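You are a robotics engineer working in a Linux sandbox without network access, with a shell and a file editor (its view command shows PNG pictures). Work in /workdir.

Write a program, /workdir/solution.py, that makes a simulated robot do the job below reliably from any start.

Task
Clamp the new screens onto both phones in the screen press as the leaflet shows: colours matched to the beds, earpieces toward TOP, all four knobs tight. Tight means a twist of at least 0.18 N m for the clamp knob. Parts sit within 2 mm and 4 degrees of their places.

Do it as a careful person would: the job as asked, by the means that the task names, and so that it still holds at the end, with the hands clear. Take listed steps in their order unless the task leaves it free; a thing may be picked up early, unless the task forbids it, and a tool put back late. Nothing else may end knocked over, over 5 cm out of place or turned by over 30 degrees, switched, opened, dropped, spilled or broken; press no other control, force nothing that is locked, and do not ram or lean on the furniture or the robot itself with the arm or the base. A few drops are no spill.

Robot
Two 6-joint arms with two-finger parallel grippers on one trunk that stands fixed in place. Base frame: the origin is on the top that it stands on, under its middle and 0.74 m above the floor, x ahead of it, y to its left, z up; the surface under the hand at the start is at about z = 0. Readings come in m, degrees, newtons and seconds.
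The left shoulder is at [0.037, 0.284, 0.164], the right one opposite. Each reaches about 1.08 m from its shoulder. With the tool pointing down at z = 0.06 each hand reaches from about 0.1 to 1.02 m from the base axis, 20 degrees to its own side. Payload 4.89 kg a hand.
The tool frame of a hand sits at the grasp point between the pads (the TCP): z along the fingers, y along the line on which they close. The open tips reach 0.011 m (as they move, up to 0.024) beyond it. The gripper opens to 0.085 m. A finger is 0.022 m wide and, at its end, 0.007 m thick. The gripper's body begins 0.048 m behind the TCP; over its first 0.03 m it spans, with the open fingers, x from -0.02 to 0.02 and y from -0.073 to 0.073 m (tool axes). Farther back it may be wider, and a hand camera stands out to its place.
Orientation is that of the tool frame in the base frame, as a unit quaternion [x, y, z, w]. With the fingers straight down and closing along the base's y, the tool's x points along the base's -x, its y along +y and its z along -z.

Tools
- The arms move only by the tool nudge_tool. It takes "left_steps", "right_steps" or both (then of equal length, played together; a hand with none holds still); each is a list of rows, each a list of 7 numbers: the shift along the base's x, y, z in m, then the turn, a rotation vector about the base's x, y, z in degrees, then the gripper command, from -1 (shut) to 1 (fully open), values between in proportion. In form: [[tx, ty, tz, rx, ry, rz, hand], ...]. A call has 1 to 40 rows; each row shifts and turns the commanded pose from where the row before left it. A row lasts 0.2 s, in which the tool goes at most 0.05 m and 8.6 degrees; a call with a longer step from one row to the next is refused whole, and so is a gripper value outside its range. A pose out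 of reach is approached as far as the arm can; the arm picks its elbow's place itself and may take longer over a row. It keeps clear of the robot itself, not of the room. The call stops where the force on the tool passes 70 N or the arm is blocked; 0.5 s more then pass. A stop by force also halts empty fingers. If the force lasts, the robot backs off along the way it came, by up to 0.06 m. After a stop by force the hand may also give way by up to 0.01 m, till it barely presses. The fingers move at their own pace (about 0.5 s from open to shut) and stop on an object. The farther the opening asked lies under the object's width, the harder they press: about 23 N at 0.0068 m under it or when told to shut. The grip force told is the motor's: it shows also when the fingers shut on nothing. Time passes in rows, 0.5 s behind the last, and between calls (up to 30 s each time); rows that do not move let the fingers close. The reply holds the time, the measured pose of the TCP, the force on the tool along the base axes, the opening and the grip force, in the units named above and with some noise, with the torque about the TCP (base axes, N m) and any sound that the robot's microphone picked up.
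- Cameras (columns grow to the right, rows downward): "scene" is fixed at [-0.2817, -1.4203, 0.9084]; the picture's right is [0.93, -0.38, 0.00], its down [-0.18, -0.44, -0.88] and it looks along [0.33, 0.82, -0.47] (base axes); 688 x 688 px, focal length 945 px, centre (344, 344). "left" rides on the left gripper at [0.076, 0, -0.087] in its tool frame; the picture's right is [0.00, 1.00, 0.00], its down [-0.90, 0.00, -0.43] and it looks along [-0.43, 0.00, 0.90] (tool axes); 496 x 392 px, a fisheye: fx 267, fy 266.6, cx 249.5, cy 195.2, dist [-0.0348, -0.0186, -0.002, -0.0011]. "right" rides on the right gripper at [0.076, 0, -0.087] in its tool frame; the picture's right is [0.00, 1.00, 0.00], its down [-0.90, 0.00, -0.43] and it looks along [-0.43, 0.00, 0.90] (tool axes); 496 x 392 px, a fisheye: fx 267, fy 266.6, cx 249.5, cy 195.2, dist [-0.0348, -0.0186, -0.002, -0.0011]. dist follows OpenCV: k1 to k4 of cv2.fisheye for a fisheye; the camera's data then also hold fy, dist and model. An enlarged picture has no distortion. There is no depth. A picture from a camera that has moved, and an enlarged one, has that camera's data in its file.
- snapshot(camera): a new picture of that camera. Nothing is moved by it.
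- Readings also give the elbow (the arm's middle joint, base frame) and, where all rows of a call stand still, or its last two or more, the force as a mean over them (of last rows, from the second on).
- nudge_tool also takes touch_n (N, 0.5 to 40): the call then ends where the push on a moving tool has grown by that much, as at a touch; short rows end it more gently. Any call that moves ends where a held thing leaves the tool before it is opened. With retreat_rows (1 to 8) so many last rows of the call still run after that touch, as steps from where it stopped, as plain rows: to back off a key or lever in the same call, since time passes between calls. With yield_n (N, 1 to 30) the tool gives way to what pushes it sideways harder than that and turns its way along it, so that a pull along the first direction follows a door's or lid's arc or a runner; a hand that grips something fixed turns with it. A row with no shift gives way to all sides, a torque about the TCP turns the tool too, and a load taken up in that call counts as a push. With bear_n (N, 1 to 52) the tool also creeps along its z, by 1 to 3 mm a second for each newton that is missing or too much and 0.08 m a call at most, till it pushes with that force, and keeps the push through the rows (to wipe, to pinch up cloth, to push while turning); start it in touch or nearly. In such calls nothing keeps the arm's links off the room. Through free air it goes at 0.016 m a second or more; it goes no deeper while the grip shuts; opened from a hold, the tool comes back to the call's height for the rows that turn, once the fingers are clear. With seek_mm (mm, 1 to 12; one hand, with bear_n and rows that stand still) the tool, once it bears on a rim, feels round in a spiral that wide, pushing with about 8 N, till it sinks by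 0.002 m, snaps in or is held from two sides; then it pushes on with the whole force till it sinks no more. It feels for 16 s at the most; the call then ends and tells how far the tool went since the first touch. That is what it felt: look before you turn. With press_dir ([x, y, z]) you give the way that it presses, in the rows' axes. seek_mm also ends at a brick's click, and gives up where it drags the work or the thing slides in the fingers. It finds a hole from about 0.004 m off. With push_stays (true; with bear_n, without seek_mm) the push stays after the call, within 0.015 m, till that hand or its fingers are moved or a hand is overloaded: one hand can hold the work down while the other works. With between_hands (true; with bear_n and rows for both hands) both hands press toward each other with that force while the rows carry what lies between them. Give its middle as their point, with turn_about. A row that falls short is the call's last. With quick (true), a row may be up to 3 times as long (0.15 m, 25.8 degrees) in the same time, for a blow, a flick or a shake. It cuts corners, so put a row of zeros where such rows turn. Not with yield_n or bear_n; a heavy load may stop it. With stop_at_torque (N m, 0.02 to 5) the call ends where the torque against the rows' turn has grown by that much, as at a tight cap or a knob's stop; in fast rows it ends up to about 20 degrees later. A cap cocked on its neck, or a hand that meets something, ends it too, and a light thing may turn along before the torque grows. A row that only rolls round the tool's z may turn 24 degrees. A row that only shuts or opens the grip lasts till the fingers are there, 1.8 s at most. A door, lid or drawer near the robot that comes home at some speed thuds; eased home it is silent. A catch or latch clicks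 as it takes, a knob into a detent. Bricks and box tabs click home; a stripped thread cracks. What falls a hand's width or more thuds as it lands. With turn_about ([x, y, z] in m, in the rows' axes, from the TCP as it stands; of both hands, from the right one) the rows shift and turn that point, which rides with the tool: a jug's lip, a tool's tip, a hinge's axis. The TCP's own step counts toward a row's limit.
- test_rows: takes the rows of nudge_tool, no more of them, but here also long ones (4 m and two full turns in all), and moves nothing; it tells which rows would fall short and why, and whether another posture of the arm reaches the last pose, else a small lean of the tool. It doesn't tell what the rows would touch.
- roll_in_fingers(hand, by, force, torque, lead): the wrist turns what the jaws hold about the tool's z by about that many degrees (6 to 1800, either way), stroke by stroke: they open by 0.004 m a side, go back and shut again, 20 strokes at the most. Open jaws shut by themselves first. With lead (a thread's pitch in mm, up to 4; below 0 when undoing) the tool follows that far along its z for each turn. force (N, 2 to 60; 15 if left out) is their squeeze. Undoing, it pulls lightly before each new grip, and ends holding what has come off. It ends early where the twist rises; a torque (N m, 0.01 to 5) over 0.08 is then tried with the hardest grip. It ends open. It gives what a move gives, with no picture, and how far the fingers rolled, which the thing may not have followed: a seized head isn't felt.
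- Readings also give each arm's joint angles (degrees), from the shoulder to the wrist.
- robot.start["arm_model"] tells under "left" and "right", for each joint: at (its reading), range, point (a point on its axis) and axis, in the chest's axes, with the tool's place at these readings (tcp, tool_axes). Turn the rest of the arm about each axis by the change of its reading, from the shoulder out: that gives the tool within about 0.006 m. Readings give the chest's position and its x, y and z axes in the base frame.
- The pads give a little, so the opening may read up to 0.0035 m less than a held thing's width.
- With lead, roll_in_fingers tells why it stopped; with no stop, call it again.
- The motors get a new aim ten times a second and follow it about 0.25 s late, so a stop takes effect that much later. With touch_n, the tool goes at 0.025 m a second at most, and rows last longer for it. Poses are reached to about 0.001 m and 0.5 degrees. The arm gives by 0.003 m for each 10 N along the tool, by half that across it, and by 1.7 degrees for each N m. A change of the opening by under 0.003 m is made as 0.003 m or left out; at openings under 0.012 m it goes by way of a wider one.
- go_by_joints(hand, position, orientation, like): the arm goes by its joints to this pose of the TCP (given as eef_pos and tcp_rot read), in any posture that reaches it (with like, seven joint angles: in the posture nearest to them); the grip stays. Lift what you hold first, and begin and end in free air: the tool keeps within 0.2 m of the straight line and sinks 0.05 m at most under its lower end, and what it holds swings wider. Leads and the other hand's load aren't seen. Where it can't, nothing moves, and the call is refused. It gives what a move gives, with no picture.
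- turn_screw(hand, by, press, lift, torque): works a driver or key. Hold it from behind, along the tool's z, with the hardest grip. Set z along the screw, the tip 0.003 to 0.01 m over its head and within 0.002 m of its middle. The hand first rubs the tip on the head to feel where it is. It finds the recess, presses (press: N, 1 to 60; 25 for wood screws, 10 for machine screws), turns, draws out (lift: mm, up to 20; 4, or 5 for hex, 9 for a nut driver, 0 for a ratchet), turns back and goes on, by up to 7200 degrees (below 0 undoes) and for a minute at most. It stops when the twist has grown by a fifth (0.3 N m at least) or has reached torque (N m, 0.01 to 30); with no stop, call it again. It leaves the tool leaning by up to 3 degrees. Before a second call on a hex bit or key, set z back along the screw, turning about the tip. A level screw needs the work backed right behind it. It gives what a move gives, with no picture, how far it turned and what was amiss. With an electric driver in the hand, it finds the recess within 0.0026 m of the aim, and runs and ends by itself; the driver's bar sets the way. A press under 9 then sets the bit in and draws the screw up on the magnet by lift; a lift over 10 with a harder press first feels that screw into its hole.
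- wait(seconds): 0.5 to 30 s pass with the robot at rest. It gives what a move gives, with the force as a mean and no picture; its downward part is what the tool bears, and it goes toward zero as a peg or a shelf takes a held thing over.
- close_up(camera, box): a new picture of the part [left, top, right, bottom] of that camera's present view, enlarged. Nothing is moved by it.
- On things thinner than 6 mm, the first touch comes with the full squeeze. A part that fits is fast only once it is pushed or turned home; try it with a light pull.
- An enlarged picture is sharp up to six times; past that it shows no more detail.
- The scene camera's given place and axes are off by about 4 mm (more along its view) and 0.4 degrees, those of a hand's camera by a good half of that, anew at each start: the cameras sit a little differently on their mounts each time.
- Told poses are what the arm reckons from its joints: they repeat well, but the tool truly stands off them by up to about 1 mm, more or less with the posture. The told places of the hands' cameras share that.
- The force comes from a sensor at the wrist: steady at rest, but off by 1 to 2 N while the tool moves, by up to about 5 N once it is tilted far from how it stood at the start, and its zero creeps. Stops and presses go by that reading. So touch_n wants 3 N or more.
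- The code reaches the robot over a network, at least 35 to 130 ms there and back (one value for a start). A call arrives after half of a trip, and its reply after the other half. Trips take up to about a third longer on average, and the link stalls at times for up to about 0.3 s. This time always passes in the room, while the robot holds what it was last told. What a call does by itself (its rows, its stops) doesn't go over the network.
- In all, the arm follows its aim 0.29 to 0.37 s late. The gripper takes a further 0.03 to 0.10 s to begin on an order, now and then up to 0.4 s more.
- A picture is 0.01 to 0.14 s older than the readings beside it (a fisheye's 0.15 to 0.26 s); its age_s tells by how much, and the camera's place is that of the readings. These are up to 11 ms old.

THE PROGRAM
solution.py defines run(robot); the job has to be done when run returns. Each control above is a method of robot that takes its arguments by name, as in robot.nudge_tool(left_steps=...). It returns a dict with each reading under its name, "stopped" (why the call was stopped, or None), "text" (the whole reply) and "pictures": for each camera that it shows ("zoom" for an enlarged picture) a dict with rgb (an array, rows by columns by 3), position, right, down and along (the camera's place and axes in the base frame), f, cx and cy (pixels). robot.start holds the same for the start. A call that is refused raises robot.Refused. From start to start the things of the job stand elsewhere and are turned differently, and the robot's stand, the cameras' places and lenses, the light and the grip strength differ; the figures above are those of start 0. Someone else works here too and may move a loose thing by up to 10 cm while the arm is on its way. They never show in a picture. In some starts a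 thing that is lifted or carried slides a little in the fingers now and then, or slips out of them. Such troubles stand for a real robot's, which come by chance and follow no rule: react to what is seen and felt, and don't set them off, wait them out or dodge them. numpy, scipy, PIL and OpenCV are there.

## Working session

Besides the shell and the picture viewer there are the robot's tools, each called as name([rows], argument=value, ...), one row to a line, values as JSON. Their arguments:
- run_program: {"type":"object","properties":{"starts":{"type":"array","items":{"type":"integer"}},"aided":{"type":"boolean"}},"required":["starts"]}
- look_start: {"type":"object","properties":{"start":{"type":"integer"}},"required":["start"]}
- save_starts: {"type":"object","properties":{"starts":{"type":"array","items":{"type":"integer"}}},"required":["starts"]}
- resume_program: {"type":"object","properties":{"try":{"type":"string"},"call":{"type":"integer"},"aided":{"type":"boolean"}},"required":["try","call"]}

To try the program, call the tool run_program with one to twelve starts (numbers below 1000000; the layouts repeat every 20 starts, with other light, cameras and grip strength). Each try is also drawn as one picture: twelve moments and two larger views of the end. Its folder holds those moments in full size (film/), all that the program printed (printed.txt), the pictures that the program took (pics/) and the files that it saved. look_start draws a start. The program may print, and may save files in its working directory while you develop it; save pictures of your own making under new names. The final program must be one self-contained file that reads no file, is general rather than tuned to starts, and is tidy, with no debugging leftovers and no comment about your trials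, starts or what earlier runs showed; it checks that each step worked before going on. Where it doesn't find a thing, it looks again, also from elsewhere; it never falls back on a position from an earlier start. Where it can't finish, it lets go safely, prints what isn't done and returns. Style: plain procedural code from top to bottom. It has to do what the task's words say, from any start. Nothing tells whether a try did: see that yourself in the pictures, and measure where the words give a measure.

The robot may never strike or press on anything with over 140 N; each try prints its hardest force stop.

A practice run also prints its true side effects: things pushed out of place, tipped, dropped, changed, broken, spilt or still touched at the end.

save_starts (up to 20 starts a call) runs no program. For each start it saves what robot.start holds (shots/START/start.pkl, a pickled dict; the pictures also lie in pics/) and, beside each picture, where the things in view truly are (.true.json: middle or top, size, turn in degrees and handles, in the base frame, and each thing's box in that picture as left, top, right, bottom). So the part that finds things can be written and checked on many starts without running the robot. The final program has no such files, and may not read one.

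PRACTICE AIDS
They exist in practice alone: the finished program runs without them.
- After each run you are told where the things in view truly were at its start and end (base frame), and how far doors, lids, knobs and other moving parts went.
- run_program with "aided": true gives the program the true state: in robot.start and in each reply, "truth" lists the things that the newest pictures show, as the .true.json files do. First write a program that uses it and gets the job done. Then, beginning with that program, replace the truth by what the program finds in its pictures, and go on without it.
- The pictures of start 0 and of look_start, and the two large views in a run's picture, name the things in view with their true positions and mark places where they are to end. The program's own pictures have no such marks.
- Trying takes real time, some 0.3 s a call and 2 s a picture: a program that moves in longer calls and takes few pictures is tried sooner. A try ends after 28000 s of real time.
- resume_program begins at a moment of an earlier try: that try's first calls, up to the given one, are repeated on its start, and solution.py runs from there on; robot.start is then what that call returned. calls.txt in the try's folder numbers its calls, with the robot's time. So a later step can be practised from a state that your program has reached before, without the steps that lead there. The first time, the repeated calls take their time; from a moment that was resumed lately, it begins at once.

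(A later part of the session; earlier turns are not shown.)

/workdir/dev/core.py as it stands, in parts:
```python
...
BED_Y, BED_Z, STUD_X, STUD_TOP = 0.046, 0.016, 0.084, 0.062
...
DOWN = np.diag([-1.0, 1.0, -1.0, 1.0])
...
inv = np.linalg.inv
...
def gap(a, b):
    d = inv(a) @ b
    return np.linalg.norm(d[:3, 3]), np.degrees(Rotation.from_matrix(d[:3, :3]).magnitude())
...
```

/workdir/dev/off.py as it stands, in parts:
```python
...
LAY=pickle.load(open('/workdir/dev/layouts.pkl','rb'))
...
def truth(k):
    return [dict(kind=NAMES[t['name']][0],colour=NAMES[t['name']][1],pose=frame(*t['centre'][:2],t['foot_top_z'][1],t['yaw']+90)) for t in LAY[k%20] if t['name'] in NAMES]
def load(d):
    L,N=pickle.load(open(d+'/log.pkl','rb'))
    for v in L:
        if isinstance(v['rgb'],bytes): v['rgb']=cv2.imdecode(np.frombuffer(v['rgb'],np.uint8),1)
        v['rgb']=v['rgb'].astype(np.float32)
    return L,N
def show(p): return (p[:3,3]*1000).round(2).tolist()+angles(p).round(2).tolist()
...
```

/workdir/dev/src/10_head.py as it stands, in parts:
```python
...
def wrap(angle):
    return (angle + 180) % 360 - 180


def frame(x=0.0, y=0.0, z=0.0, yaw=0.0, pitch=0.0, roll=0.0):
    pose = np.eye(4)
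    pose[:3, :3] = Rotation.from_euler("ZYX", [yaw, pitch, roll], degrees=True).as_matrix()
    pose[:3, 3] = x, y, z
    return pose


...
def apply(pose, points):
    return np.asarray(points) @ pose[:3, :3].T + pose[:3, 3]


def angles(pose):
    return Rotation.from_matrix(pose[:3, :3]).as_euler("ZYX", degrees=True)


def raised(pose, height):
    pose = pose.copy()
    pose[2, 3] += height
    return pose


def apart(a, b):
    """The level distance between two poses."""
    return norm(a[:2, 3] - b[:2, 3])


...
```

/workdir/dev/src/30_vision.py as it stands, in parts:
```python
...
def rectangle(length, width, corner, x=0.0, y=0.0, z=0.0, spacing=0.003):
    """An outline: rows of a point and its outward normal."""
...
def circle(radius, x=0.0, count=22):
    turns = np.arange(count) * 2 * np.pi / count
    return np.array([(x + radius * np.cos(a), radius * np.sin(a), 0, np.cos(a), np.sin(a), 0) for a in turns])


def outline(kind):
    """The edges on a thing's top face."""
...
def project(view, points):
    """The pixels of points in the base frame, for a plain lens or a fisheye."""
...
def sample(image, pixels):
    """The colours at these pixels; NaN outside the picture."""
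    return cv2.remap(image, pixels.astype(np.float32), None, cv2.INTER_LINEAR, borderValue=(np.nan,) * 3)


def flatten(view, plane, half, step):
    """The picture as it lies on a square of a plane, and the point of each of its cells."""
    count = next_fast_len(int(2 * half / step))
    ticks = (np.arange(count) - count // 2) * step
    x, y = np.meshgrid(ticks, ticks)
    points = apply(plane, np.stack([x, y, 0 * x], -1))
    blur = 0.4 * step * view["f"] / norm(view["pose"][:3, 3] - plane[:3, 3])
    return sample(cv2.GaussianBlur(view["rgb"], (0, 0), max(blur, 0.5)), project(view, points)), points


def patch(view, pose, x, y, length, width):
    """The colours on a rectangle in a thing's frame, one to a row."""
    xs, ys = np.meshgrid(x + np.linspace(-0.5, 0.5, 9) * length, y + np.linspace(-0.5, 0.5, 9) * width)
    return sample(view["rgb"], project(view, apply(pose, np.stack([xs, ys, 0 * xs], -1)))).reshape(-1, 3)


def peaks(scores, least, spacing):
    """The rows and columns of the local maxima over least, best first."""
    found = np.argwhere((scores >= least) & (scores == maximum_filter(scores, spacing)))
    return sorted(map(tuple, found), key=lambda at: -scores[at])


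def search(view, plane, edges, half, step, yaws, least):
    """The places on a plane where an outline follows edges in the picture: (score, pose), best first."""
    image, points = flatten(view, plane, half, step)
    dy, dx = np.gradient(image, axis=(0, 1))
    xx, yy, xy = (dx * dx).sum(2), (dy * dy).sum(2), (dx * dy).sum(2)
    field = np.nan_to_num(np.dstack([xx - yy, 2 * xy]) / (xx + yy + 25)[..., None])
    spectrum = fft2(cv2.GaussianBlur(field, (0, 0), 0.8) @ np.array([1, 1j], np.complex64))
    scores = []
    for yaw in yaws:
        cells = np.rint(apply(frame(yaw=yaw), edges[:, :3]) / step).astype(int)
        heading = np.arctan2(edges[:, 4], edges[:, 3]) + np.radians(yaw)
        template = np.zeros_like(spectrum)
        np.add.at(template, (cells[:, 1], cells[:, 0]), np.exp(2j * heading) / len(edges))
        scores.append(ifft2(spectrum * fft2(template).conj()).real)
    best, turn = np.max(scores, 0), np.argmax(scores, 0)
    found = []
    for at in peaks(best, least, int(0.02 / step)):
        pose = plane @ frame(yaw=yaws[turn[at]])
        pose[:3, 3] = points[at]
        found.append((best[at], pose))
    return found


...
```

```bash
cd /workdir; python3 - <<'E'
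s=open('dev/src/30_vision.py').read()
s=s.replace('''def search(view, plane, edges, half, step, yaws, least):
    """The places on a plane where an outline follows edges in the picture: (score, pose), best first."""
    image, points = flatten(view, plane, half, step)
''','''def search(flat, edges, yaws, least):
    """The places in a flattened picture where an outline follows its edges: (score, pose), best first."""
    image, plane, step = flat
''')
s=s.replace('''    found = []
    for at in peaks(best, least, int(0.02 / step)):
        pose = plane @ frame(yaw=yaws[turn[at]])
        pose[:3, 3] = points[at]
        found.append((best[at], pose))
    return found
''','''    peaks = np.argwhere((best >= least) & (best == maximum_filter(best, int(0.02 / step))))
    found = [(best[row, column], plane @ frame(column * step, row * step, 0, yaws[turn[row, column]]))
             for row, column in peaks]
    return sorted(found, key=lambda place: -place[0])
''')
a=s.index('def peaks('); b=s.index('def search(')
s=s[:a]+s[b:]
a=s.index('def flatten('); b=s.index('def patch(')
s=s[:a]+'''def flatten(view, middle, half, step):
    """The picture as it lies on a square of a plane: the image, the frame of its first cell and the step."""
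    ticks = np.arange(next_fast_len(int(2 * half / step))) * step
    x, y = np.meshgrid(ticks, ticks)
    plane = middle @ frame(-half, -half)
    blur = max(0.5, 0.4 * step * view["f"] / gap(view["pose"], middle)[0])
    pixels = project(view, apply(plane, np.stack([x, y, 0 * x], -1)))
    return sample(cv2.GaussianBlur(view["rgb"], (0, 0), blur), pixels), plane, step


'''+s[b:]
open('dev/src/30_vision.py','w').write(s)
E
cat > dev/src/40_find.py <<'E'

# ---------------------------------------------------------------- telling things apart

RED, GREEN, BLUE = (1, -1, 0), (-1, 2, -1), (-1, 0, 1)
YELLOW, COOL = (1, 1, -2), (-2, 1, 1)


def tint(colours, hue, percentile=50):
    """How far some colours lean toward a hue, whatever their brightness."""
    return np.percentile(colours @ np.array(hue) / (colours.sum(-1) + 10), percentile)


def identify_slab(view, pose):
    """Which of the phone-sized parts lies at a pose, turned so that x points to its earpiece; or None."""
    face, middle = patch(view, pose, 0, 0, 0.11, 0.045), patch(view, pose, -0.01, 0, 0.04, 0.03)
    if tint(face, RED, 15) > 0.14:
        return dict(kind="pad", colour=None, pose=pose)
    if not abs(tint(middle, COOL)) < 0.22:
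        return None
    for turned in (pose, pose @ frame(yaw=180)):
        blue_strip = tint(patch(view, turned, -0.0495, 0, 0.012, 0.03), BLUE, 75) - tint(middle, BLUE)
        yellow_strip = tint(patch(view, turned, 0.017, 0, 0.01, 0.03), YELLOW, 85) - tint(middle, YELLOW)
        if blue_strip > 0.06 and yellow_strip > 0.1:
            rim = np.median([patch(view, turned, -0.01, side * 0.022, 0.05, 0.001) for side in (-1, 1)])
            return dict(kind="body", colour="white" if rim > 1.1 * np.median(middle) else "black", pose=turned)
        label, beside = (tint(patch(view, turned, 0.0425, y, 0.007, 0.01), GREEN, 60) for y in (-0.0185, 0.0185))
        if label > 0.1 and label - beside > 0.1:
            ends = min(np.median(patch(view, turned, x, 0, 0.004, 0.036)) for x in (-0.057, 0.057))
            white = ends > max(110, 1.6 * np.percentile(patch(view, turned, 0, 0, 0.09, 0.04).mean(1), 10))
            return dict(kind="screen", colour="white" if white else "black", pose=turned)
    dark, light = np.percentile(face.mean(1), (5, 95))
    if dark > max(90, 0.5 * light) and abs(tint(face, COOL)) < 0.13:
        return dict(kind="plate", colour=None, pose=pose)
    return None


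def identify_bar(view, pose):
    face = patch(view, pose, 0, 0, 0.15, 0.006)
    if tint(face, YELLOW, 25) > 0.2 and tint(face, RED) < 0.15:
        return dict(kind="bar", colour=None, pose=pose)
    return None


def identify_knob(view, pose):
    top = patch(view, pose, 0, 0, 0.016, 0.016)
    around = sample(view["rgb"], project(view, apply(pose, circle(0.021)[None, :, :3])))[0]
    grey = abs(tint(top, COOL)) < 0.13 and np.median(top) < 1.15 * np.median(around)
    if grey and tint(around, COOL, 30) - tint(top, COOL) > 0.08:
        return dict(kind="knob", colour=None, pose=pose)
    return None


def detect(view, kind, middle, half, step):
    """The things of this kind's shape whose tops lie near a plane, best first."""
    if kind == "knob":
        shape, yaws, least, identify = circle(0.0137), [0], 0.45, identify_knob
    elif kind == "bar":
        shape, yaws, least, identify = rectangle(0.19, 0.016, 0.001), range(0, 180, 3), 0.6, identify_bar
    else:
        shape, yaws, least, identify = outline("pad"), range(0, 180, 4), 0.6, identify_slab
    things = []
    for score, pose in search(flatten(view, middle, half, step), shape, yaws, least):
        if all(apart(pose, thing["pose"]) > 0.4 * SIZE[kind][0] for thing in things):
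            thing = identify(view, pose)
            if thing:
                things.append(dict(thing, score=score))
    return things


def vote(sightings):
    """One thing for each cluster of sightings, as most of them have it; the best attested first."""
    things = []
    for best in sorted(sightings, key=lambda seen: -seen["score"]):
        near = [seen for seen in sightings if apart(seen["pose"], best["pose"]) < 0.015]
        alike = [seen for seen in near if (seen["kind"], seen["colour"]) == (best["kind"], best["colour"])]
        things.append(dict(best, votes=sum(seen["score"] ** 4 for seen in alike)))
    kept = []
    for thing in sorted(things, key=lambda thing: -thing["votes"]):
        if all(apart(thing["pose"], other["pose"]) > 0.4 * min(SIZE[thing["kind"]][0], SIZE[other["kind"]][0])
               for other in kept):
            kept.append(thing)
    return kept


def find_things(views):
    """The loose things on the table in some survey pictures."""
    sightings = []
    for view in views:
        for kind, top, step in (("pad", 0.016, 0.003), ("bar", 0.01, 0.003), ("knob", 0.02, 0.002)):
            sightings += detect(view, kind, raised(view["aim"], top), 0.36, step)
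    return vote(sightings)


def find_press(views):
    """The rough pose of the press, but for which end is TOP; or None."""
    found = [place for view in views for place in
             search(flatten(view, raised(view["aim"], BED_Z), 0.36, 0.003), outline("beds"), range(-90, 90, 4), 0.7)]
    return raised(max(found, key=lambda place: place[0])[1], -BED_Z) if found else None


def find_room(views):
    """From where the green mat shows: the x of the back wall, the y of the left wall, the leaflet's foot."""
    mat = 0
    for view in views:
        image, plane, step = flatten(view, frame(0.35, 0.05), 0.8, 0.004)
        green = (image @ np.array(GREEN) > 0.14 * image.sum(2)) & (image.mean(2) > 45)
        mat = mat | cv2.morphologyEx(green.astype(np.uint8), cv2.MORPH_OPEN, np.ones((4, 4)))
    back, left = plane[:2, 3] + step * np.array([np.flatnonzero(mat.sum(axis) > 0.15 / step)[-1] for axis in (0, 1)])
    foot = rectangle(0.1, LEAFLET_WIDTH, 0.002, x=0.05, spacing=0.002)
    foot = np.vstack([foot[foot[:, 3] < 0][::4], foot[(foot[:, 3] == 0) & (foot[:, 0] < 0.06)]])
    found = search((255 * mat[..., None].astype(np.float32), plane, step), foot, range(-20, 21), 0.5)
    return back, left, next((pose for _, pose in found if back - 0.4 < pose[0, 3] < back - 0.1), None)

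E
cat > dev/t4.py <<'E'
from off import *
ims=[]
for k in list(range(30,40)):
    L,N=load(f'runs/014_start{k}'); T=truth(k); t0=time.time()
    for v in L: v['aim']=frame(*(v['tool']@DOWN@frame(0.095))[:2,3])
    th=find_things(L); pr=find_press(L); back,left,lf=find_room(L)
    s=''
    for t in T:
        f=min(th,key=lambda f:apart(f['pose'],t['pose']))
        d=apart(f['pose'],t['pose']); a=wrap(angles(f['pose'])[0]-angles(t['pose'])[0])
        if t['kind'] not in('body','screen'): a=(a+90)%180-90
        if t['kind']=='knob': a=0
        if d>0.006 or abs(a)>3 or (f['kind'],f['colour'])!=(t['kind'],t['colour']) or f['votes']<0.5: s+=f" [{t['kind']} {t['colour']} d={d*1000:.0f} a={a:.0f} {f['kind']} {f['colour']} v={f['votes']:.1f}]"
        f['used']=1
    lt=[t for t in LAY[k%20] if 'leaflet' in t['name']][0]
    lp=frame(*lt['centre'][:2],0,lt['yaw']+90)@frame(-0.0965)
    print(k,round(time.time()-t0,1),s,'EXTRA',[(f['kind'],f['pose'][:2,3].round(2).tolist(),round(float(f['votes']),1)) for f in th if 'used' not in f])
    print('    press',np.round(show(pr)[:4]),round(back,3),round(left,3),'leaf err',None if lf is None else np.round(show(inv(lp)@lf)[:4]), np.round(show(inv(pr)@lp)[:4]))
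E
python3 dev/t4.py
```

```text
30 5.6  [pad None d=6 a=0 pad None v=8.5] [bar None d=8 a=1 bar None v=2.4] [knob None d=7 a=0 knob None v=1.2] [knob None d=7 a=0 knob None v=0.8] EXTRA [('knob', [0.37, -0.29], 2.2), ('knob', [0.32, -0.36], 1.5), ('bar', [0.21, -0.47], 0.5), ('knob', [0.29, 0.51], 0.4), ('knob', [0.32, -0.34], 0.4), ('bar', [0.35, -0.47], 0.3), ('bar', [0.63, -0.47], 0.3), ('bar', [0.5, -0.47], 0.2), ('plate', [0.55, 0.28], 0.1)]
    press [368. 131.   0.   2.] 0.742 0.742 leaf err [7. 5. 0. 0.] [157.  28.   0.   0.]
31 4.9  EXTRA [('knob', [0.38, 0.53], 1.1), ('bar', [0.21, -0.47], 0.5), ('bar', [0.5, -0.47], 0.3), ('bar', [0.64, -0.47], 0.2), ('bar', [0.35, -0.47], 0.2)]
    press [371. 137.   0.   2.] 0.746 0.742 leaf err [6. 8. 0. 0.] [173.  91.   0.   0.]
32 4.3  [knob None d=3 a=0 knob None v=0.4] [knob None d=6 a=0 knob None v=0.2] EXTRA [('knob', [0.41, -0.23], 1.4), ('knob', [0.47, 0.39], 0.5), ('bar', [0.49, -0.57], 0.3), ('bar', [0.09, -0.57], 0.2), ('bar', [0.22, -0.57], 0.2), ('bar', [0.33, -0.57], 0.2), ('plate', [0.64, -0.05], 0.2)]
    press [218.  37.   0.   2.] 0.598 0.642 leaf err [ 3.  8.  0. -0.] [176. -13.   0.  -4.]
33 4.6  [screen white d=8 a=2 screen white v=4.1] [pad None d=7 a=2 pad None v=7.1] [knob None d=7 a=0 knob None v=0.4] [knob None d=8 a=0 knob None v=0.8] EXTRA [('bar', [0.64, -0.48], 0.2), ('bar', [0.2, -0.48], 0.2), ('bar', [0.5, -0.48], 0.2), ('bar', [0.3, -0.48], 0.2), ('bar', [0.4, -0.48], 0.2)]
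    press [369. 132.   0.   2.] 0.75 0.738 leaf err [ 8.  1.  0. -0.] [172.  -1.   0.  -1.]
34 4.2  [screen black d=6 a=-2 screen black v=5.8] [bar None d=6 a=1 bar None v=0.5] [knob None d=7 a=0 knob None v=2.3] EXTRA [('knob', [0.49, 0.03], 2.1), ('bar', [0.5, -0.47], 0.3), ('bar', [0.63, -0.47], 0.2), ('bar', [0.21, -0.47], 0.2), ('bar', [0.29, -0.47], 0.2), ('bar', [0.38, -0.47], 0.2), ('knob', [0.35, 0.54], 0.1)]
    press [366. 135.   0.  -2.] 0.746 0.742 leaf err [6. 2. 0. 0.] [164.  67.   0.   2.]
35 4.4  [bar None d=4 a=-1 bar None v=0.4] EXTRA [('knob', [0.37, 0.5], 1.4), ('knob', [0.65, -0.22], 0.4), ('bar', [0.64, -0.48], 0.3), ('bar', [0.5, -0.48], 0.2), ('bar', [0.22, -0.48], 0.2), ('bar', [0.3, -0.48], 0.2), ('bar', [0.41, -0.48], 0.2), ('plate', [0.55, 0.29], 0.1)]
    press [368. 137.   0.   2.] 0.746 0.746 leaf err [8. 2. 0. 0.] [164.  29.   0.  -2.]
36 3.9  [screen white d=8 a=-3 screen white v=2.9] [pad None d=7 a=1 pad None v=6.7] [knob None d=4 a=0 knob None v=0.2] [knob None d=3 a=0 knob None v=0.4] EXTRA [('knob', [0.44, -0.37], 0.7), ('bar', [0.21, -0.47], 0.4), ('bar', [0.51, -0.47], 0.3), ('bar', [0.63, -0.47], 0.3), ('bar', [0.33, -0.47], 0.2)]
    press [369. 130.   0.  -2.] 0.75 0.746 leaf err [ 7.  3.  0. -0.] [176. -60.   0.  -0.]
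37 3.9  [bar None d=7 a=1 bar None v=2.9] [bar None d=2 a=1 bar None v=0.5] [knob None d=7 a=0 knob None v=0.4] [knob None d=6 a=0 knob None v=1.0] EXTRA [('knob', [0.49, 0.47], 0.4), ('bar', [0.21, -0.48], 0.4), ('bar', [0.64, -0.48], 0.3), ('bar', [0.5, -0.48], 0.2), ('bar', [0.29, -0.48], 0.2), ('bar', [0.4, -0.48], 0.2)]
    press [369. 135.   0.   2.] 0.746 0.738 leaf err [9. 6. 0. 0.] [183. -18.   0.  -3.]
38 3.9  [plate None d=6 a=0 plate None v=7.8] EXTRA [('knob', [0.36, 0.49], 1.4), ('knob', [0.51, 0.38], 1.4), ('bar', [0.26, -0.53], 0.3), ('bar', [0.4, -0.53], 0.3), ('bar', [0.59, -0.53], 0.3), ('bar', [0.48, -0.53], 0.2), ('plate', [0.6, 0.13], 0.2)]
    press [316.  81.   0.   2.] 0.698 0.69 leaf err [ 7.  2.  0. -0.] [176.  36.   0.  -5.]
39 3.8  EXTRA [('knob', [0.34, 0.44], 1.1), ('knob', [0.15, 0.3], 0.3)]
    press [363. -64.   0.   2.] 0.742 0.546 leaf err [6. 3. 0. 1.] [175. -28.   0.  -2.]
```

```bash
cd /workdir; ls -la dev dev/src; cat dev/src/10_head.py dev/src/30_vision.py
```

```text
dev:
total 136
drwxr-xr-x 3 agent agent  4096 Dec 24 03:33 .
drwxr-xr-x 7 agent agent  4096 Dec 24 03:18 ..
-rw-r--r-- 1 agent agent  3317 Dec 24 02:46 bundle.py
-rw-r--r-- 1 agent agent 12059 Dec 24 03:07 core.py
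-rw-r--r-- 1 agent agent  1198 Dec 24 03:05 drawlay.py
-rw-r--r-- 1 agent agent   712 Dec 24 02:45 geo.py
-rw-r--r-- 1 agent agent 51137 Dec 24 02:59 layouts.pkl
-rw-r--r-- 1 agent agent  2119 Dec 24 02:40 lib0.py
-rw-r--r-- 1 agent agent  2362 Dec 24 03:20 m1.py
-rw-r--r-- 1 agent agent   416 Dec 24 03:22 m2.py
-rw-r--r-- 1 agent agent   549 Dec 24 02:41 mont.py
-rw-r--r-- 1 agent agent   953 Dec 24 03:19 o2.py
-rw-r--r-- 1 agent agent  1333 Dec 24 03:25 off.py
-rw-r--r-- 1 agent agent   768 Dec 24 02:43 ortho.py
drwxr-xr-x 2 agent agent  4096 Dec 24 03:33 src
-rw-r--r-- 1 agent agent   999 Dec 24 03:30 t1.py
-rw-r--r-- 1 agent agent   854 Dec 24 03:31 t2.py
-rw-r--r-- 1 agent agent  2396 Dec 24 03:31 t3.py
-rw-r--r-- 1 agent agent  1193 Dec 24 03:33 t4.py
-rw-r--r-- 1 agent agent  1010 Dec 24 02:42 tri.py

dev/src:
total 28
drwxr-xr-x 2 agent agent 4096 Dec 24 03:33 .
drwxr-xr-x 3 agent agent 4096 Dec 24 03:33 ..
-rw-r--r-- 1 agent agent 3011 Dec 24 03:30 10_head.py
-rw-r--r-- 1 agent agent 7004 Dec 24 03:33 30_vision.py
-rw-r--r-- 1 agent agent 5744 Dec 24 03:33 40_find.py
"""Clamp the new screens onto both phones in the screen press.

The hand cameras find the press, the parts and what is in the way. The parts are then stacked in
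the leaflet's order: bodies, screens, pads, plates, bars, knobs. Each is measured where it lies,
in the fingers and in its place. Last, the knobs are run down and tightened in turn.

Poses are 4 x 4 matrices in the base frame. A thing's frame lies in the middle of its top face,
with x toward the earpiece. The frame of the press lies on the table, with x toward TOP.
"""
from itertools import product

import cv2
import numpy as np
from numpy.linalg import inv, norm
from scipy.fft import fft2, ifft2, next_fast_len
from scipy.ndimage import gaussian_filter1d, maximum_filter
from scipy.optimize import least_squares
from scipy.spatial.transform import Rotation

# The robot.
HANDS = ("left", "right")
SIDE = {"left": 1, "right": -1}
OTHER = {"left": "right", "right": "left"}
SHOULDER_Z, UPPER_ARM, FOREARM = 0.164, 0.425, 0.392
WRIST_ASIDE, WRIST_OUT, WRIST_BACK = 0.134, 0.1, 0.242
FULL_OPEN = 0.085
DOWN = np.diag([-1.0, 1.0, -1.0, 1.0])

# The parts in the leaflet's order (length, width, thickness), and the press.
SIZE = {"body": (0.124, 0.057, 0.008), "screen": (0.124, 0.057, 0.003),
        "pad": (0.124, 0.057, 0.004), "plate": (0.124, 0.057, 0.006),
        "bar": (0.190, 0.016, 0.010), "knob": (0.028, 0.028, 0.020)}
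SLABS = ("body", "screen", "pad", "plate")
REST_Z = 0.011
PRESS_SIZE = (0.202, 0.194, 0.012)
BED_Y, BED_Z = 0.046, 0.016
PIN_TOP = 0.0355
STUD_X, STUD_TOP = 0.084, 0.062
LEAFLET_WIDTH, LEAFLET_LENGTH, LEAFLET_SLOPE = 0.42, 0.30, 62

# The latest readings and what has been found out so far.
NOW = {}


# ---------------------------------------------------------------- geometry

def wrap(angle):
    return (angle + 180) % 360 - 180


def frame(x=0.0, y=0.0, z=0.0, yaw=0.0, pitch=0.0, roll=0.0):
    pose = np.eye(4)
    pose[:3, :3] = Rotation.from_euler("ZYX", [yaw, pitch, roll], degrees=True).as_matrix()
    pose[:3, 3] = x, y, z
    return pose


def small(change):
    """A pose from a shift in mm and a rotation vector in degrees."""
    pose = np.eye(4)
    pose[:3, :3] = Rotation.from_rotvec(change[3:6], degrees=True).as_matrix()
    pose[:3, 3] = np.asarray(change[:3]) / 1000
    return pose


def apply(pose, points):
    return np.asarray(points) @ pose[:3, :3].T + pose[:3, 3]


def angles(pose):
    return Rotation.from_matrix(pose[:3, :3]).as_euler("ZYX", degrees=True)


def raised(pose, height):
    pose = pose.copy()
    pose[2, 3] += height
    return pose


def apart(a, b):
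    """The level distance between two poses."""
    return norm(a[:2, 3] - b[:2, 3])


def gap(a, b):
    """The distance and the angle between two poses."""
    change = inv(a) @ b
    return norm(change[:3, 3]), np.degrees(Rotation.from_matrix(change[:3, :3]).magnitude())


def corners(pose, length, width):
    return apply(pose, [(a * length / 2, b * width / 2, 0) for a, b in product((-1, 0, 1), repeat=2)])


# ---------------------------------------------------------------- outlines in pictures

def rectangle(length, width, corner, x=0.0, y=0.0, z=0.0, spacing=0.003):
    """An outline: rows of a point and its outward normal."""
    rows = []
    for s in (-1, 1):
        for t in np.linspace(-1, 1, int((length - 2 * corner) / spacing) + 2):
            rows.append((x + t * (length / 2 - corner), y + s * width / 2, z, 0, s, 0))
        for t in np.linspace(-1, 1, int((width - 2 * corner) / spacing * 1.5) + 2):
            rows.append((x + s * length / 2, y + t * (width / 2 - corner), z, s, 0, 0))
    return np.array(rows, float)


def circle(radius, x=0.0, count=22):
    turns = np.arange(count) * 2 * np.pi / count
    return np.array([(x + radius * np.cos(a), radius * np.sin(a), 0, np.cos(a), np.sin(a), 0) for a in turns])


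def outline(kind):
    """The edges on a thing's top face."""
    if kind == "beds":
        return np.vstack([rectangle(*size, 0.006, y=side * BED_Y, spacing=0.005)
                          for side in (-1, 1) for size in ((0.112, 0.048), (0.088, 0.034))])
    if kind == "knob":
        return circle(0.0137, count=44)
    if kind == "bar":
        return np.vstack([rectangle(0.1892, 0.0152, 0.001, spacing=0.004),
                          circle(0.004, -STUD_X), circle(0.004, STUD_X)])
    edges = [rectangle(0.124, 0.057, 0.009)]
    if kind == "body":
        edges += [rectangle(0.009, 0.038, 0.002, -0.0495), rectangle(0.058, 0.038, 0.002, -0.010)]
    if kind == "screen":
        edges += [rectangle(0.009, 0.013, 0.0015, 0.0425, -0.0185, spacing=0.001)]
    return np.vstack(edges)


def project(view, points):
    """The pixels of points in the base frame, for a plain lens or a fisheye."""
    local = apply(inv(view["pose"]), points)
    x, y, z = local[..., 0], local[..., 1], local[..., 2]
    if "dist" in view:
        aside = np.hypot(x, y) + 1e-12
        angle = np.minimum(np.arctan2(aside, z), 1.4)
        scale = angle * np.polyval([*view["dist"][::-1], 1], angle ** 2) / aside
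    else:
        scale = 1 / np.maximum(z, 1e-3)
    return np.stack([view["cx"] + view["f"] * scale * x, view["cy"] + view["f"] * scale * y], -1)


def sample(image, pixels):
    """The colours at these pixels; NaN outside the picture."""
    return cv2.remap(image, pixels.astype(np.float32), None, cv2.INTER_LINEAR, borderValue=(np.nan,) * 3)


def flatten(view, middle, half, step):
    """The picture as it lies on a square of a plane: the image, the frame of its first cell and the step."""
    ticks = np.arange(next_fast_len(int(2 * half / step))) * step
    x, y = np.meshgrid(ticks, ticks)
    plane = middle @ frame(-half, -half)
    blur = max(0.5, 0.4 * step * view["f"] / gap(view["pose"], middle)[0])
    pixels = project(view, apply(plane, np.stack([x, y, 0 * x], -1)))
    return sample(cv2.GaussianBlur(view["rgb"], (0, 0), blur), pixels), plane, step


def patch(view, pose, x, y, length, width):
    """The colours on a rectangle in a thing's frame, one to a row."""
    xs, ys = np.meshgrid(x + np.linspace(-0.5, 0.5, 9) * length, y + np.linspace(-0.5, 0.5, 9) * width)
    return sample(view["rgb"], project(view, apply(pose, np.stack([xs, ys, 0 * xs], -1)))).reshape(-1, 3)


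def search(flat, edges, yaws, least):
    """The places in a flattened picture where an outline follows its edges: (score, pose), best first."""
    image, plane, step = flat
    dy, dx = np.gradient(image, axis=(0, 1))
    xx, yy, xy = (dx * dx).sum(2), (dy * dy).sum(2), (dx * dy).sum(2)
    field = np.nan_to_num(np.dstack([xx - yy, 2 * xy]) / (xx + yy + 25)[..., None])
    spectrum = fft2(cv2.GaussianBlur(field, (0, 0), 0.8) @ np.array([1, 1j], np.complex64))
    scores = []
    for yaw in yaws:
        cells = np.rint(apply(frame(yaw=yaw), edges[:, :3]) / step).astype(int)
        heading = np.arctan2(edges[:, 4], edges[:, 3]) + np.radians(yaw)
        template = np.zeros_like(spectrum)
        np.add.at(template, (cells[:, 1], cells[:, 0]), np.exp(2j * heading) / len(edges))
        scores.append(ifft2(spectrum * fft2(template).conj()).real)
    best, turn = np.max(scores, 0), np.argmax(scores, 0)
    peaks = np.argwhere((best >= least) & (best == maximum_filter(best, int(0.02 / step))))
    found = [(best[row, column], plane @ frame(column * step, row * step, 0, yaws[turn[row, column]]))
             for row, column in peaks]
    return sorted(found, key=lambda place: -place[0])


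def find_edges(view, pose, edges, reach):
    """For each point of an outline: whether an edge lies within reach, its pixel, its normal in mm a pixel."""
    points, normals = apply(pose, edges[:, :3]), edges[:, 3:] @ pose[:3, :3].T
    pixels = project(view, points)
    across = (project(view, points + 1e-4 * normals) - pixels) / 1e-4
    along = project(view, points + 1e-4 * np.cross(pose[:3, 2], normals)) - pixels
    normal = np.c_[along[:, 1], -along[:, 0]] / norm(along, axis=1)[:, None]
    scale = np.abs((across * normal).sum(1)) + 1e-6
    step = 0.125 / np.median(scale)
    count = int(reach / step) + 8
    offsets = np.arange(-count - 24, count + 25) * step
    profile = sample(view["rgb"], pixels[:, None] + across[:, None] * offsets[:, None])
    slope = np.nan_to_num(norm(gaussian_filter1d(profile, 7, axis=1, order=1), axis=2))[:, 24:-24]
    offsets = offsets[24:-24]
    crest = (slope[:, 1:-1] > slope[:, :-2]) & (slope[:, 1:-1] >= slope[:, 2:]) & (slope[:, :-2] * slope[:, 2:] > 0)
    merit = slope[:, 1:-1] * crest * (1 - 0.7 * (offsets[1:-1] / offsets[-1]) ** 2)
    good = merit.max(1) / (step * scale) > 3
    return good, pixels + across * offsets[1:-1][merit.argmax(1), None], 1000 * normal / scale[:, None]


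def adjust(model, edges, slack, reaches):
    """Fits an outline to pictures. model turns a vector, of which slack gives the likely size, into
    the outline's pose and the views. Gives the vector and the share of the outline that was seen."""
    values = np.zeros(len(slack))
    for reach in reaches:
        pose, views = model(values)
        found = [find_edges(view, pose, edges, reach) for view in views]

        def misfit(values):
            pose, views = model(values)
            return np.concatenate([((project(view, apply(pose, edges[:, :3])) - pixels) * normal).sum(1)[good]
                                   for view, (good, pixels, normal) in zip(views, found)])

        def cost(values):
            miss = misfit(values) / (250 * reach)
            return np.r_[np.sign(miss) * np.sqrt(np.log1p(miss ** 2)) * 0.4, values / slack]

        values = least_squares(cost, values, x_scale=slack, max_nfev=15).x
    return values, np.sum(np.abs(misfit(values)) < 500 * reaches[-1]) / len(edges) / len(views)


def fit(view, pose, edges, slack, reaches):
    """A pose made to fit one picture, and the share of the outline that was seen."""
    change, share = adjust(lambda change: (pose @ small(change), [view]), edges, np.array(slack, float), reaches)
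    return pose @ small(change), share
```

```bash
cd /workdir; cat dev/src/40_find.py; cat dev/off.py; cat dev/t4.py
```

```text
# ---------------------------------------------------------------- telling things apart

RED, GREEN, BLUE = (1, -1, 0), (-1, 2, -1), (-1, 0, 1)
YELLOW, COOL = (1, 1, -2), (-2, 1, 1)


def tint(colours, hue, percentile=50):
    """How far some colours lean toward a hue, whatever their brightness."""
    return np.percentile(colours @ np.array(hue) / (colours.sum(-1) + 10), percentile)


def identify_slab(view, pose):
    """Which of the phone-sized parts lies at a pose, turned so that x points to its earpiece; or None."""
    face, middle = patch(view, pose, 0, 0, 0.11, 0.045), patch(view, pose, -0.01, 0, 0.04, 0.03)
    if tint(face, RED, 15) > 0.14:
        return dict(kind="pad", colour=None, pose=pose)
    if not abs(tint(middle, COOL)) < 0.22:
        return None
    for turned in (pose, pose @ frame(yaw=180)):
        blue_strip = tint(patch(view, turned, -0.0495, 0, 0.012, 0.03), BLUE, 75) - tint(middle, BLUE)
        yellow_strip = tint(patch(view, turned, 0.017, 0, 0.01, 0.03), YELLOW, 85) - tint(middle, YELLOW)
        if blue_strip > 0.06 and yellow_strip > 0.1:
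            rim = np.median([patch(view, turned, -0.01, side * 0.022, 0.05, 0.001) for side in (-1, 1)])
            return dict(kind="body", colour="white" if rim > 1.1 * np.median(middle) else "black", pose=turned)
        label, beside = (tint(patch(view, turned, 0.0425, y, 0.007, 0.01), GREEN, 60) for y in (-0.0185, 0.0185))
        if label > 0.1 and label - beside > 0.1:
            ends = min(np.median(patch(view, turned, x, 0, 0.004, 0.036)) for x in (-0.057, 0.057))
            white = ends > max(110, 1.6 * np.percentile(patch(view, turned, 0, 0, 0.09, 0.04).mean(1), 10))
            return dict(kind="screen", colour="white" if white else "black", pose=turned)
    dark, light = np.percentile(face.mean(1), (5, 95))
    if dark > max(90, 0.5 * light) and abs(tint(face, COOL)) < 0.13:
        return dict(kind="plate", colour=None, pose=pose)
    return None


def identify_bar(view, pose):
    face = patch(view, pose, 0, 0, 0.15, 0.006)
    if tint(face, YELLOW, 25) > 0.2 and tint(face, RED) < 0.15:
        return dict(kind="bar", colour=None, pose=pose)
    return None


def identify_knob(view, pose):
    top = patch(view, pose, 0, 0, 0.016, 0.016)
    around = sample(view["rgb"], project(view, apply(pose, circle(0.021)[None, :, :3])))[0]
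    grey = abs(tint(top, COOL)) < 0.13 and np.median(top) < 1.15 * np.median(around)
    if grey and tint(around, COOL, 30) - tint(top, COOL) > 0.08:
        return dict(kind="knob", colour=None, pose=pose)
    return None


def detect(view, kind, middle, half, step):
    """The things of this kind's shape whose tops lie near a plane, best first."""
    if kind == "knob":
        shape, yaws, least, identify = circle(0.0137), [0], 0.45, identify_knob
    elif kind == "bar":
        shape, yaws, least, identify = rectangle(0.19, 0.016, 0.001), range(0, 180, 3), 0.6, identify_bar
    else:
        shape, yaws, least, identify = outline("pad"), range(0, 180, 4), 0.6, identify_slab
    things = []
    for score, pose in search(flatten(view, middle, half, step), shape, yaws, least):
        if all(apart(pose, thing["pose"]) > 0.4 * SIZE[kind][0] for thing in things):
            thing = identify(view, pose)
            if thing:
                things.append(dict(thing, score=score))
    return things


def vote(sightings):
    """One thing for each cluster of sightings, as most of them have it; the best attested first."""
    things = []
    for best in sorted(sightings, key=lambda seen: -seen["score"]):
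        near = [seen for seen in sightings if apart(seen["pose"], best["pose"]) < 0.015]
        alike = [seen for seen in near if (seen["kind"], seen["colour"]) == (best["kind"], best["colour"])]
        things.append(dict(best, votes=sum(seen["score"] ** 4 for seen in alike)))
    kept = []
    for thing in sorted(things, key=lambda thing: -thing["votes"]):
        if all(apart(thing["pose"], other["pose"]) > 0.4 * min(SIZE[thing["kind"]][0], SIZE[other["kind"]][0])
               for other in kept):
            kept.append(thing)
    return kept


def find_things(views):
    """The loose things on the table in some survey pictures."""
    sightings = []
    for view in views:
        for kind, top, step in (("pad", 0.016, 0.003), ("bar", 0.01, 0.003), ("knob", 0.02, 0.002)):
            sightings += detect(view, kind, raised(view["aim"], top), 0.36, step)
    return vote(sightings)


def find_press(views):
    """The rough pose of the press, but for which end is TOP; or None."""
    found = [place for view in views for place in
             search(flatten(view, raised(view["aim"], BED_Z), 0.36, 0.003), outline("beds"), range(-90, 90, 4), 0.7)]
    return raised(max(found, key=lambda place: place[0])[1], -BED_Z) if found else None


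def find_room(views):
    """From where the green mat shows: the x of the back wall, the y of the left wall, the leaflet's foot."""
    mat = 0
    for view in views:
        image, plane, step = flatten(view, frame(0.35, 0.05), 0.8, 0.004)
        green = (image @ np.array(GREEN) > 0.14 * image.sum(2)) & (image.mean(2) > 45)
        mat = mat | cv2.morphologyEx(green.astype(np.uint8), cv2.MORPH_OPEN, np.ones((4, 4)))
    back, left = plane[:2, 3] + step * np.array([np.flatnonzero(mat.sum(axis) > 0.15 / step)[-1] for axis in (0, 1)])
    foot = rectangle(0.1, LEAFLET_WIDTH, 0.002, x=0.05, spacing=0.002)
    foot = np.vstack([foot[foot[:, 3] < 0][::4], foot[(foot[:, 3] == 0) & (foot[:, 0] < 0.06)]])
    found = search((255 * mat[..., None].astype(np.float32), plane, step), foot, range(-20, 21), 0.5)
    return back, left, next((pose for _, pose in found if back - 0.4 < pose[0, 3] < back - 0.1), None)

import pickle,sys,glob,time,numpy as np,cv2
sys.path.insert(0,'/workdir/dev'); from mont import mont
np.set_printoptions(precision=3,suppress=True,linewidth=200)
for f in sorted(glob.glob('/workdir/dev/src/*.py')): exec(compile(open(f).read(),f,'exec'))
LAY=pickle.load(open('/workdir/dev/layouts.pkl','rb'))
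NAMES={'white phone body':('body','white'),'black phone body':('body','black'),'white phone screen':('screen','white'),'black phone screen':('screen','black'),'rubber pad':('pad',None),'pressure plate':('plate',None),'clamp bar':('bar',None),'clamp knob':('knob',None)}
def truth(k):
    return [dict(kind=NAMES[t['name']][0],colour=NAMES[t['name']][1],pose=frame(*t['centre'][:2],t['foot_top_z'][1],t['yaw']+90)) for t in LAY[k%20] if t['name'] in NAMES]
def load(d):
    L,N=pickle.load(open(d+'/log.pkl','rb'))
    for v in L:
        if isinstance(v['rgb'],bytes): v['rgb']=cv2.imdecode(np.frombuffer(v['rgb'],np.uint8),1)
        v['rgb']=v['rgb'].astype(np.float32)
    return L,N
def show(p): return (p[:3,3]*1000).round(2).tolist()+angles(p).round(2).tolist()
def u8(i): return np.nan_to_num(i).clip(0,255).astype(np.uint8)
def draw(im,v,pose,edges,c=(255,0,255)):
    for p in project(v,apply(pose,edges[:,:3])):
        if abs(p).max()<2000: cv2.circle(im,(int(round(p[0])),int(round(p[1]))),1,c,-1)
    return im
from off import *
ims=[]
for k in list(range(30,40)):
    L,N=load(f'runs/014_start{k}'); T=truth(k); t0=time.time()
    for v in L: v['aim']=frame(*(v['tool']@DOWN@frame(0.095))[:2,3])
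    th=find_things(L); pr=find_press(L); back,left,lf=find_room(L)
    s=''
    for t in T:
        f=min(th,key=lambda f:apart(f['pose'],t['pose']))
        d=apart(f['pose'],t['pose']); a=wrap(angles(f['pose'])[0]-angles(t['pose'])[0])
        if t['kind'] not in('body','screen'): a=(a+90)%180-90
        if t['kind']=='knob': a=0
        if d>0.006 or abs(a)>3 or (f['kind'],f['colour'])!=(t['kind'],t['colour']) or f['votes']<0.5: s+=f" [{t['kind']} {t['colour']} d={d*1000:.0f} a={a:.0f} {f['kind']} {f['colour']} v={f['votes']:.1f}]"
        f['used']=1
    lt=[t for t in LAY[k%20] if 'leaflet' in t['name']][0]
    lp=frame(*lt['centre'][:2],0,lt['yaw']+90)@frame(-0.0965)
    print(k,round(time.time()-t0,1),s,'EXTRA',[(f['kind'],f['pose'][:2,3].round(2).tolist(),round(float(f['votes']),1)) for f in th if 'used' not in f])
    print('    press',np.round(show(pr)[:4]),round(back,3),round(left,3),'leaf err',None if lf is None else np.round(show(inv(lp)@lf)[:4]), np.round(show(inv(pr)@lp)[:4]))
```

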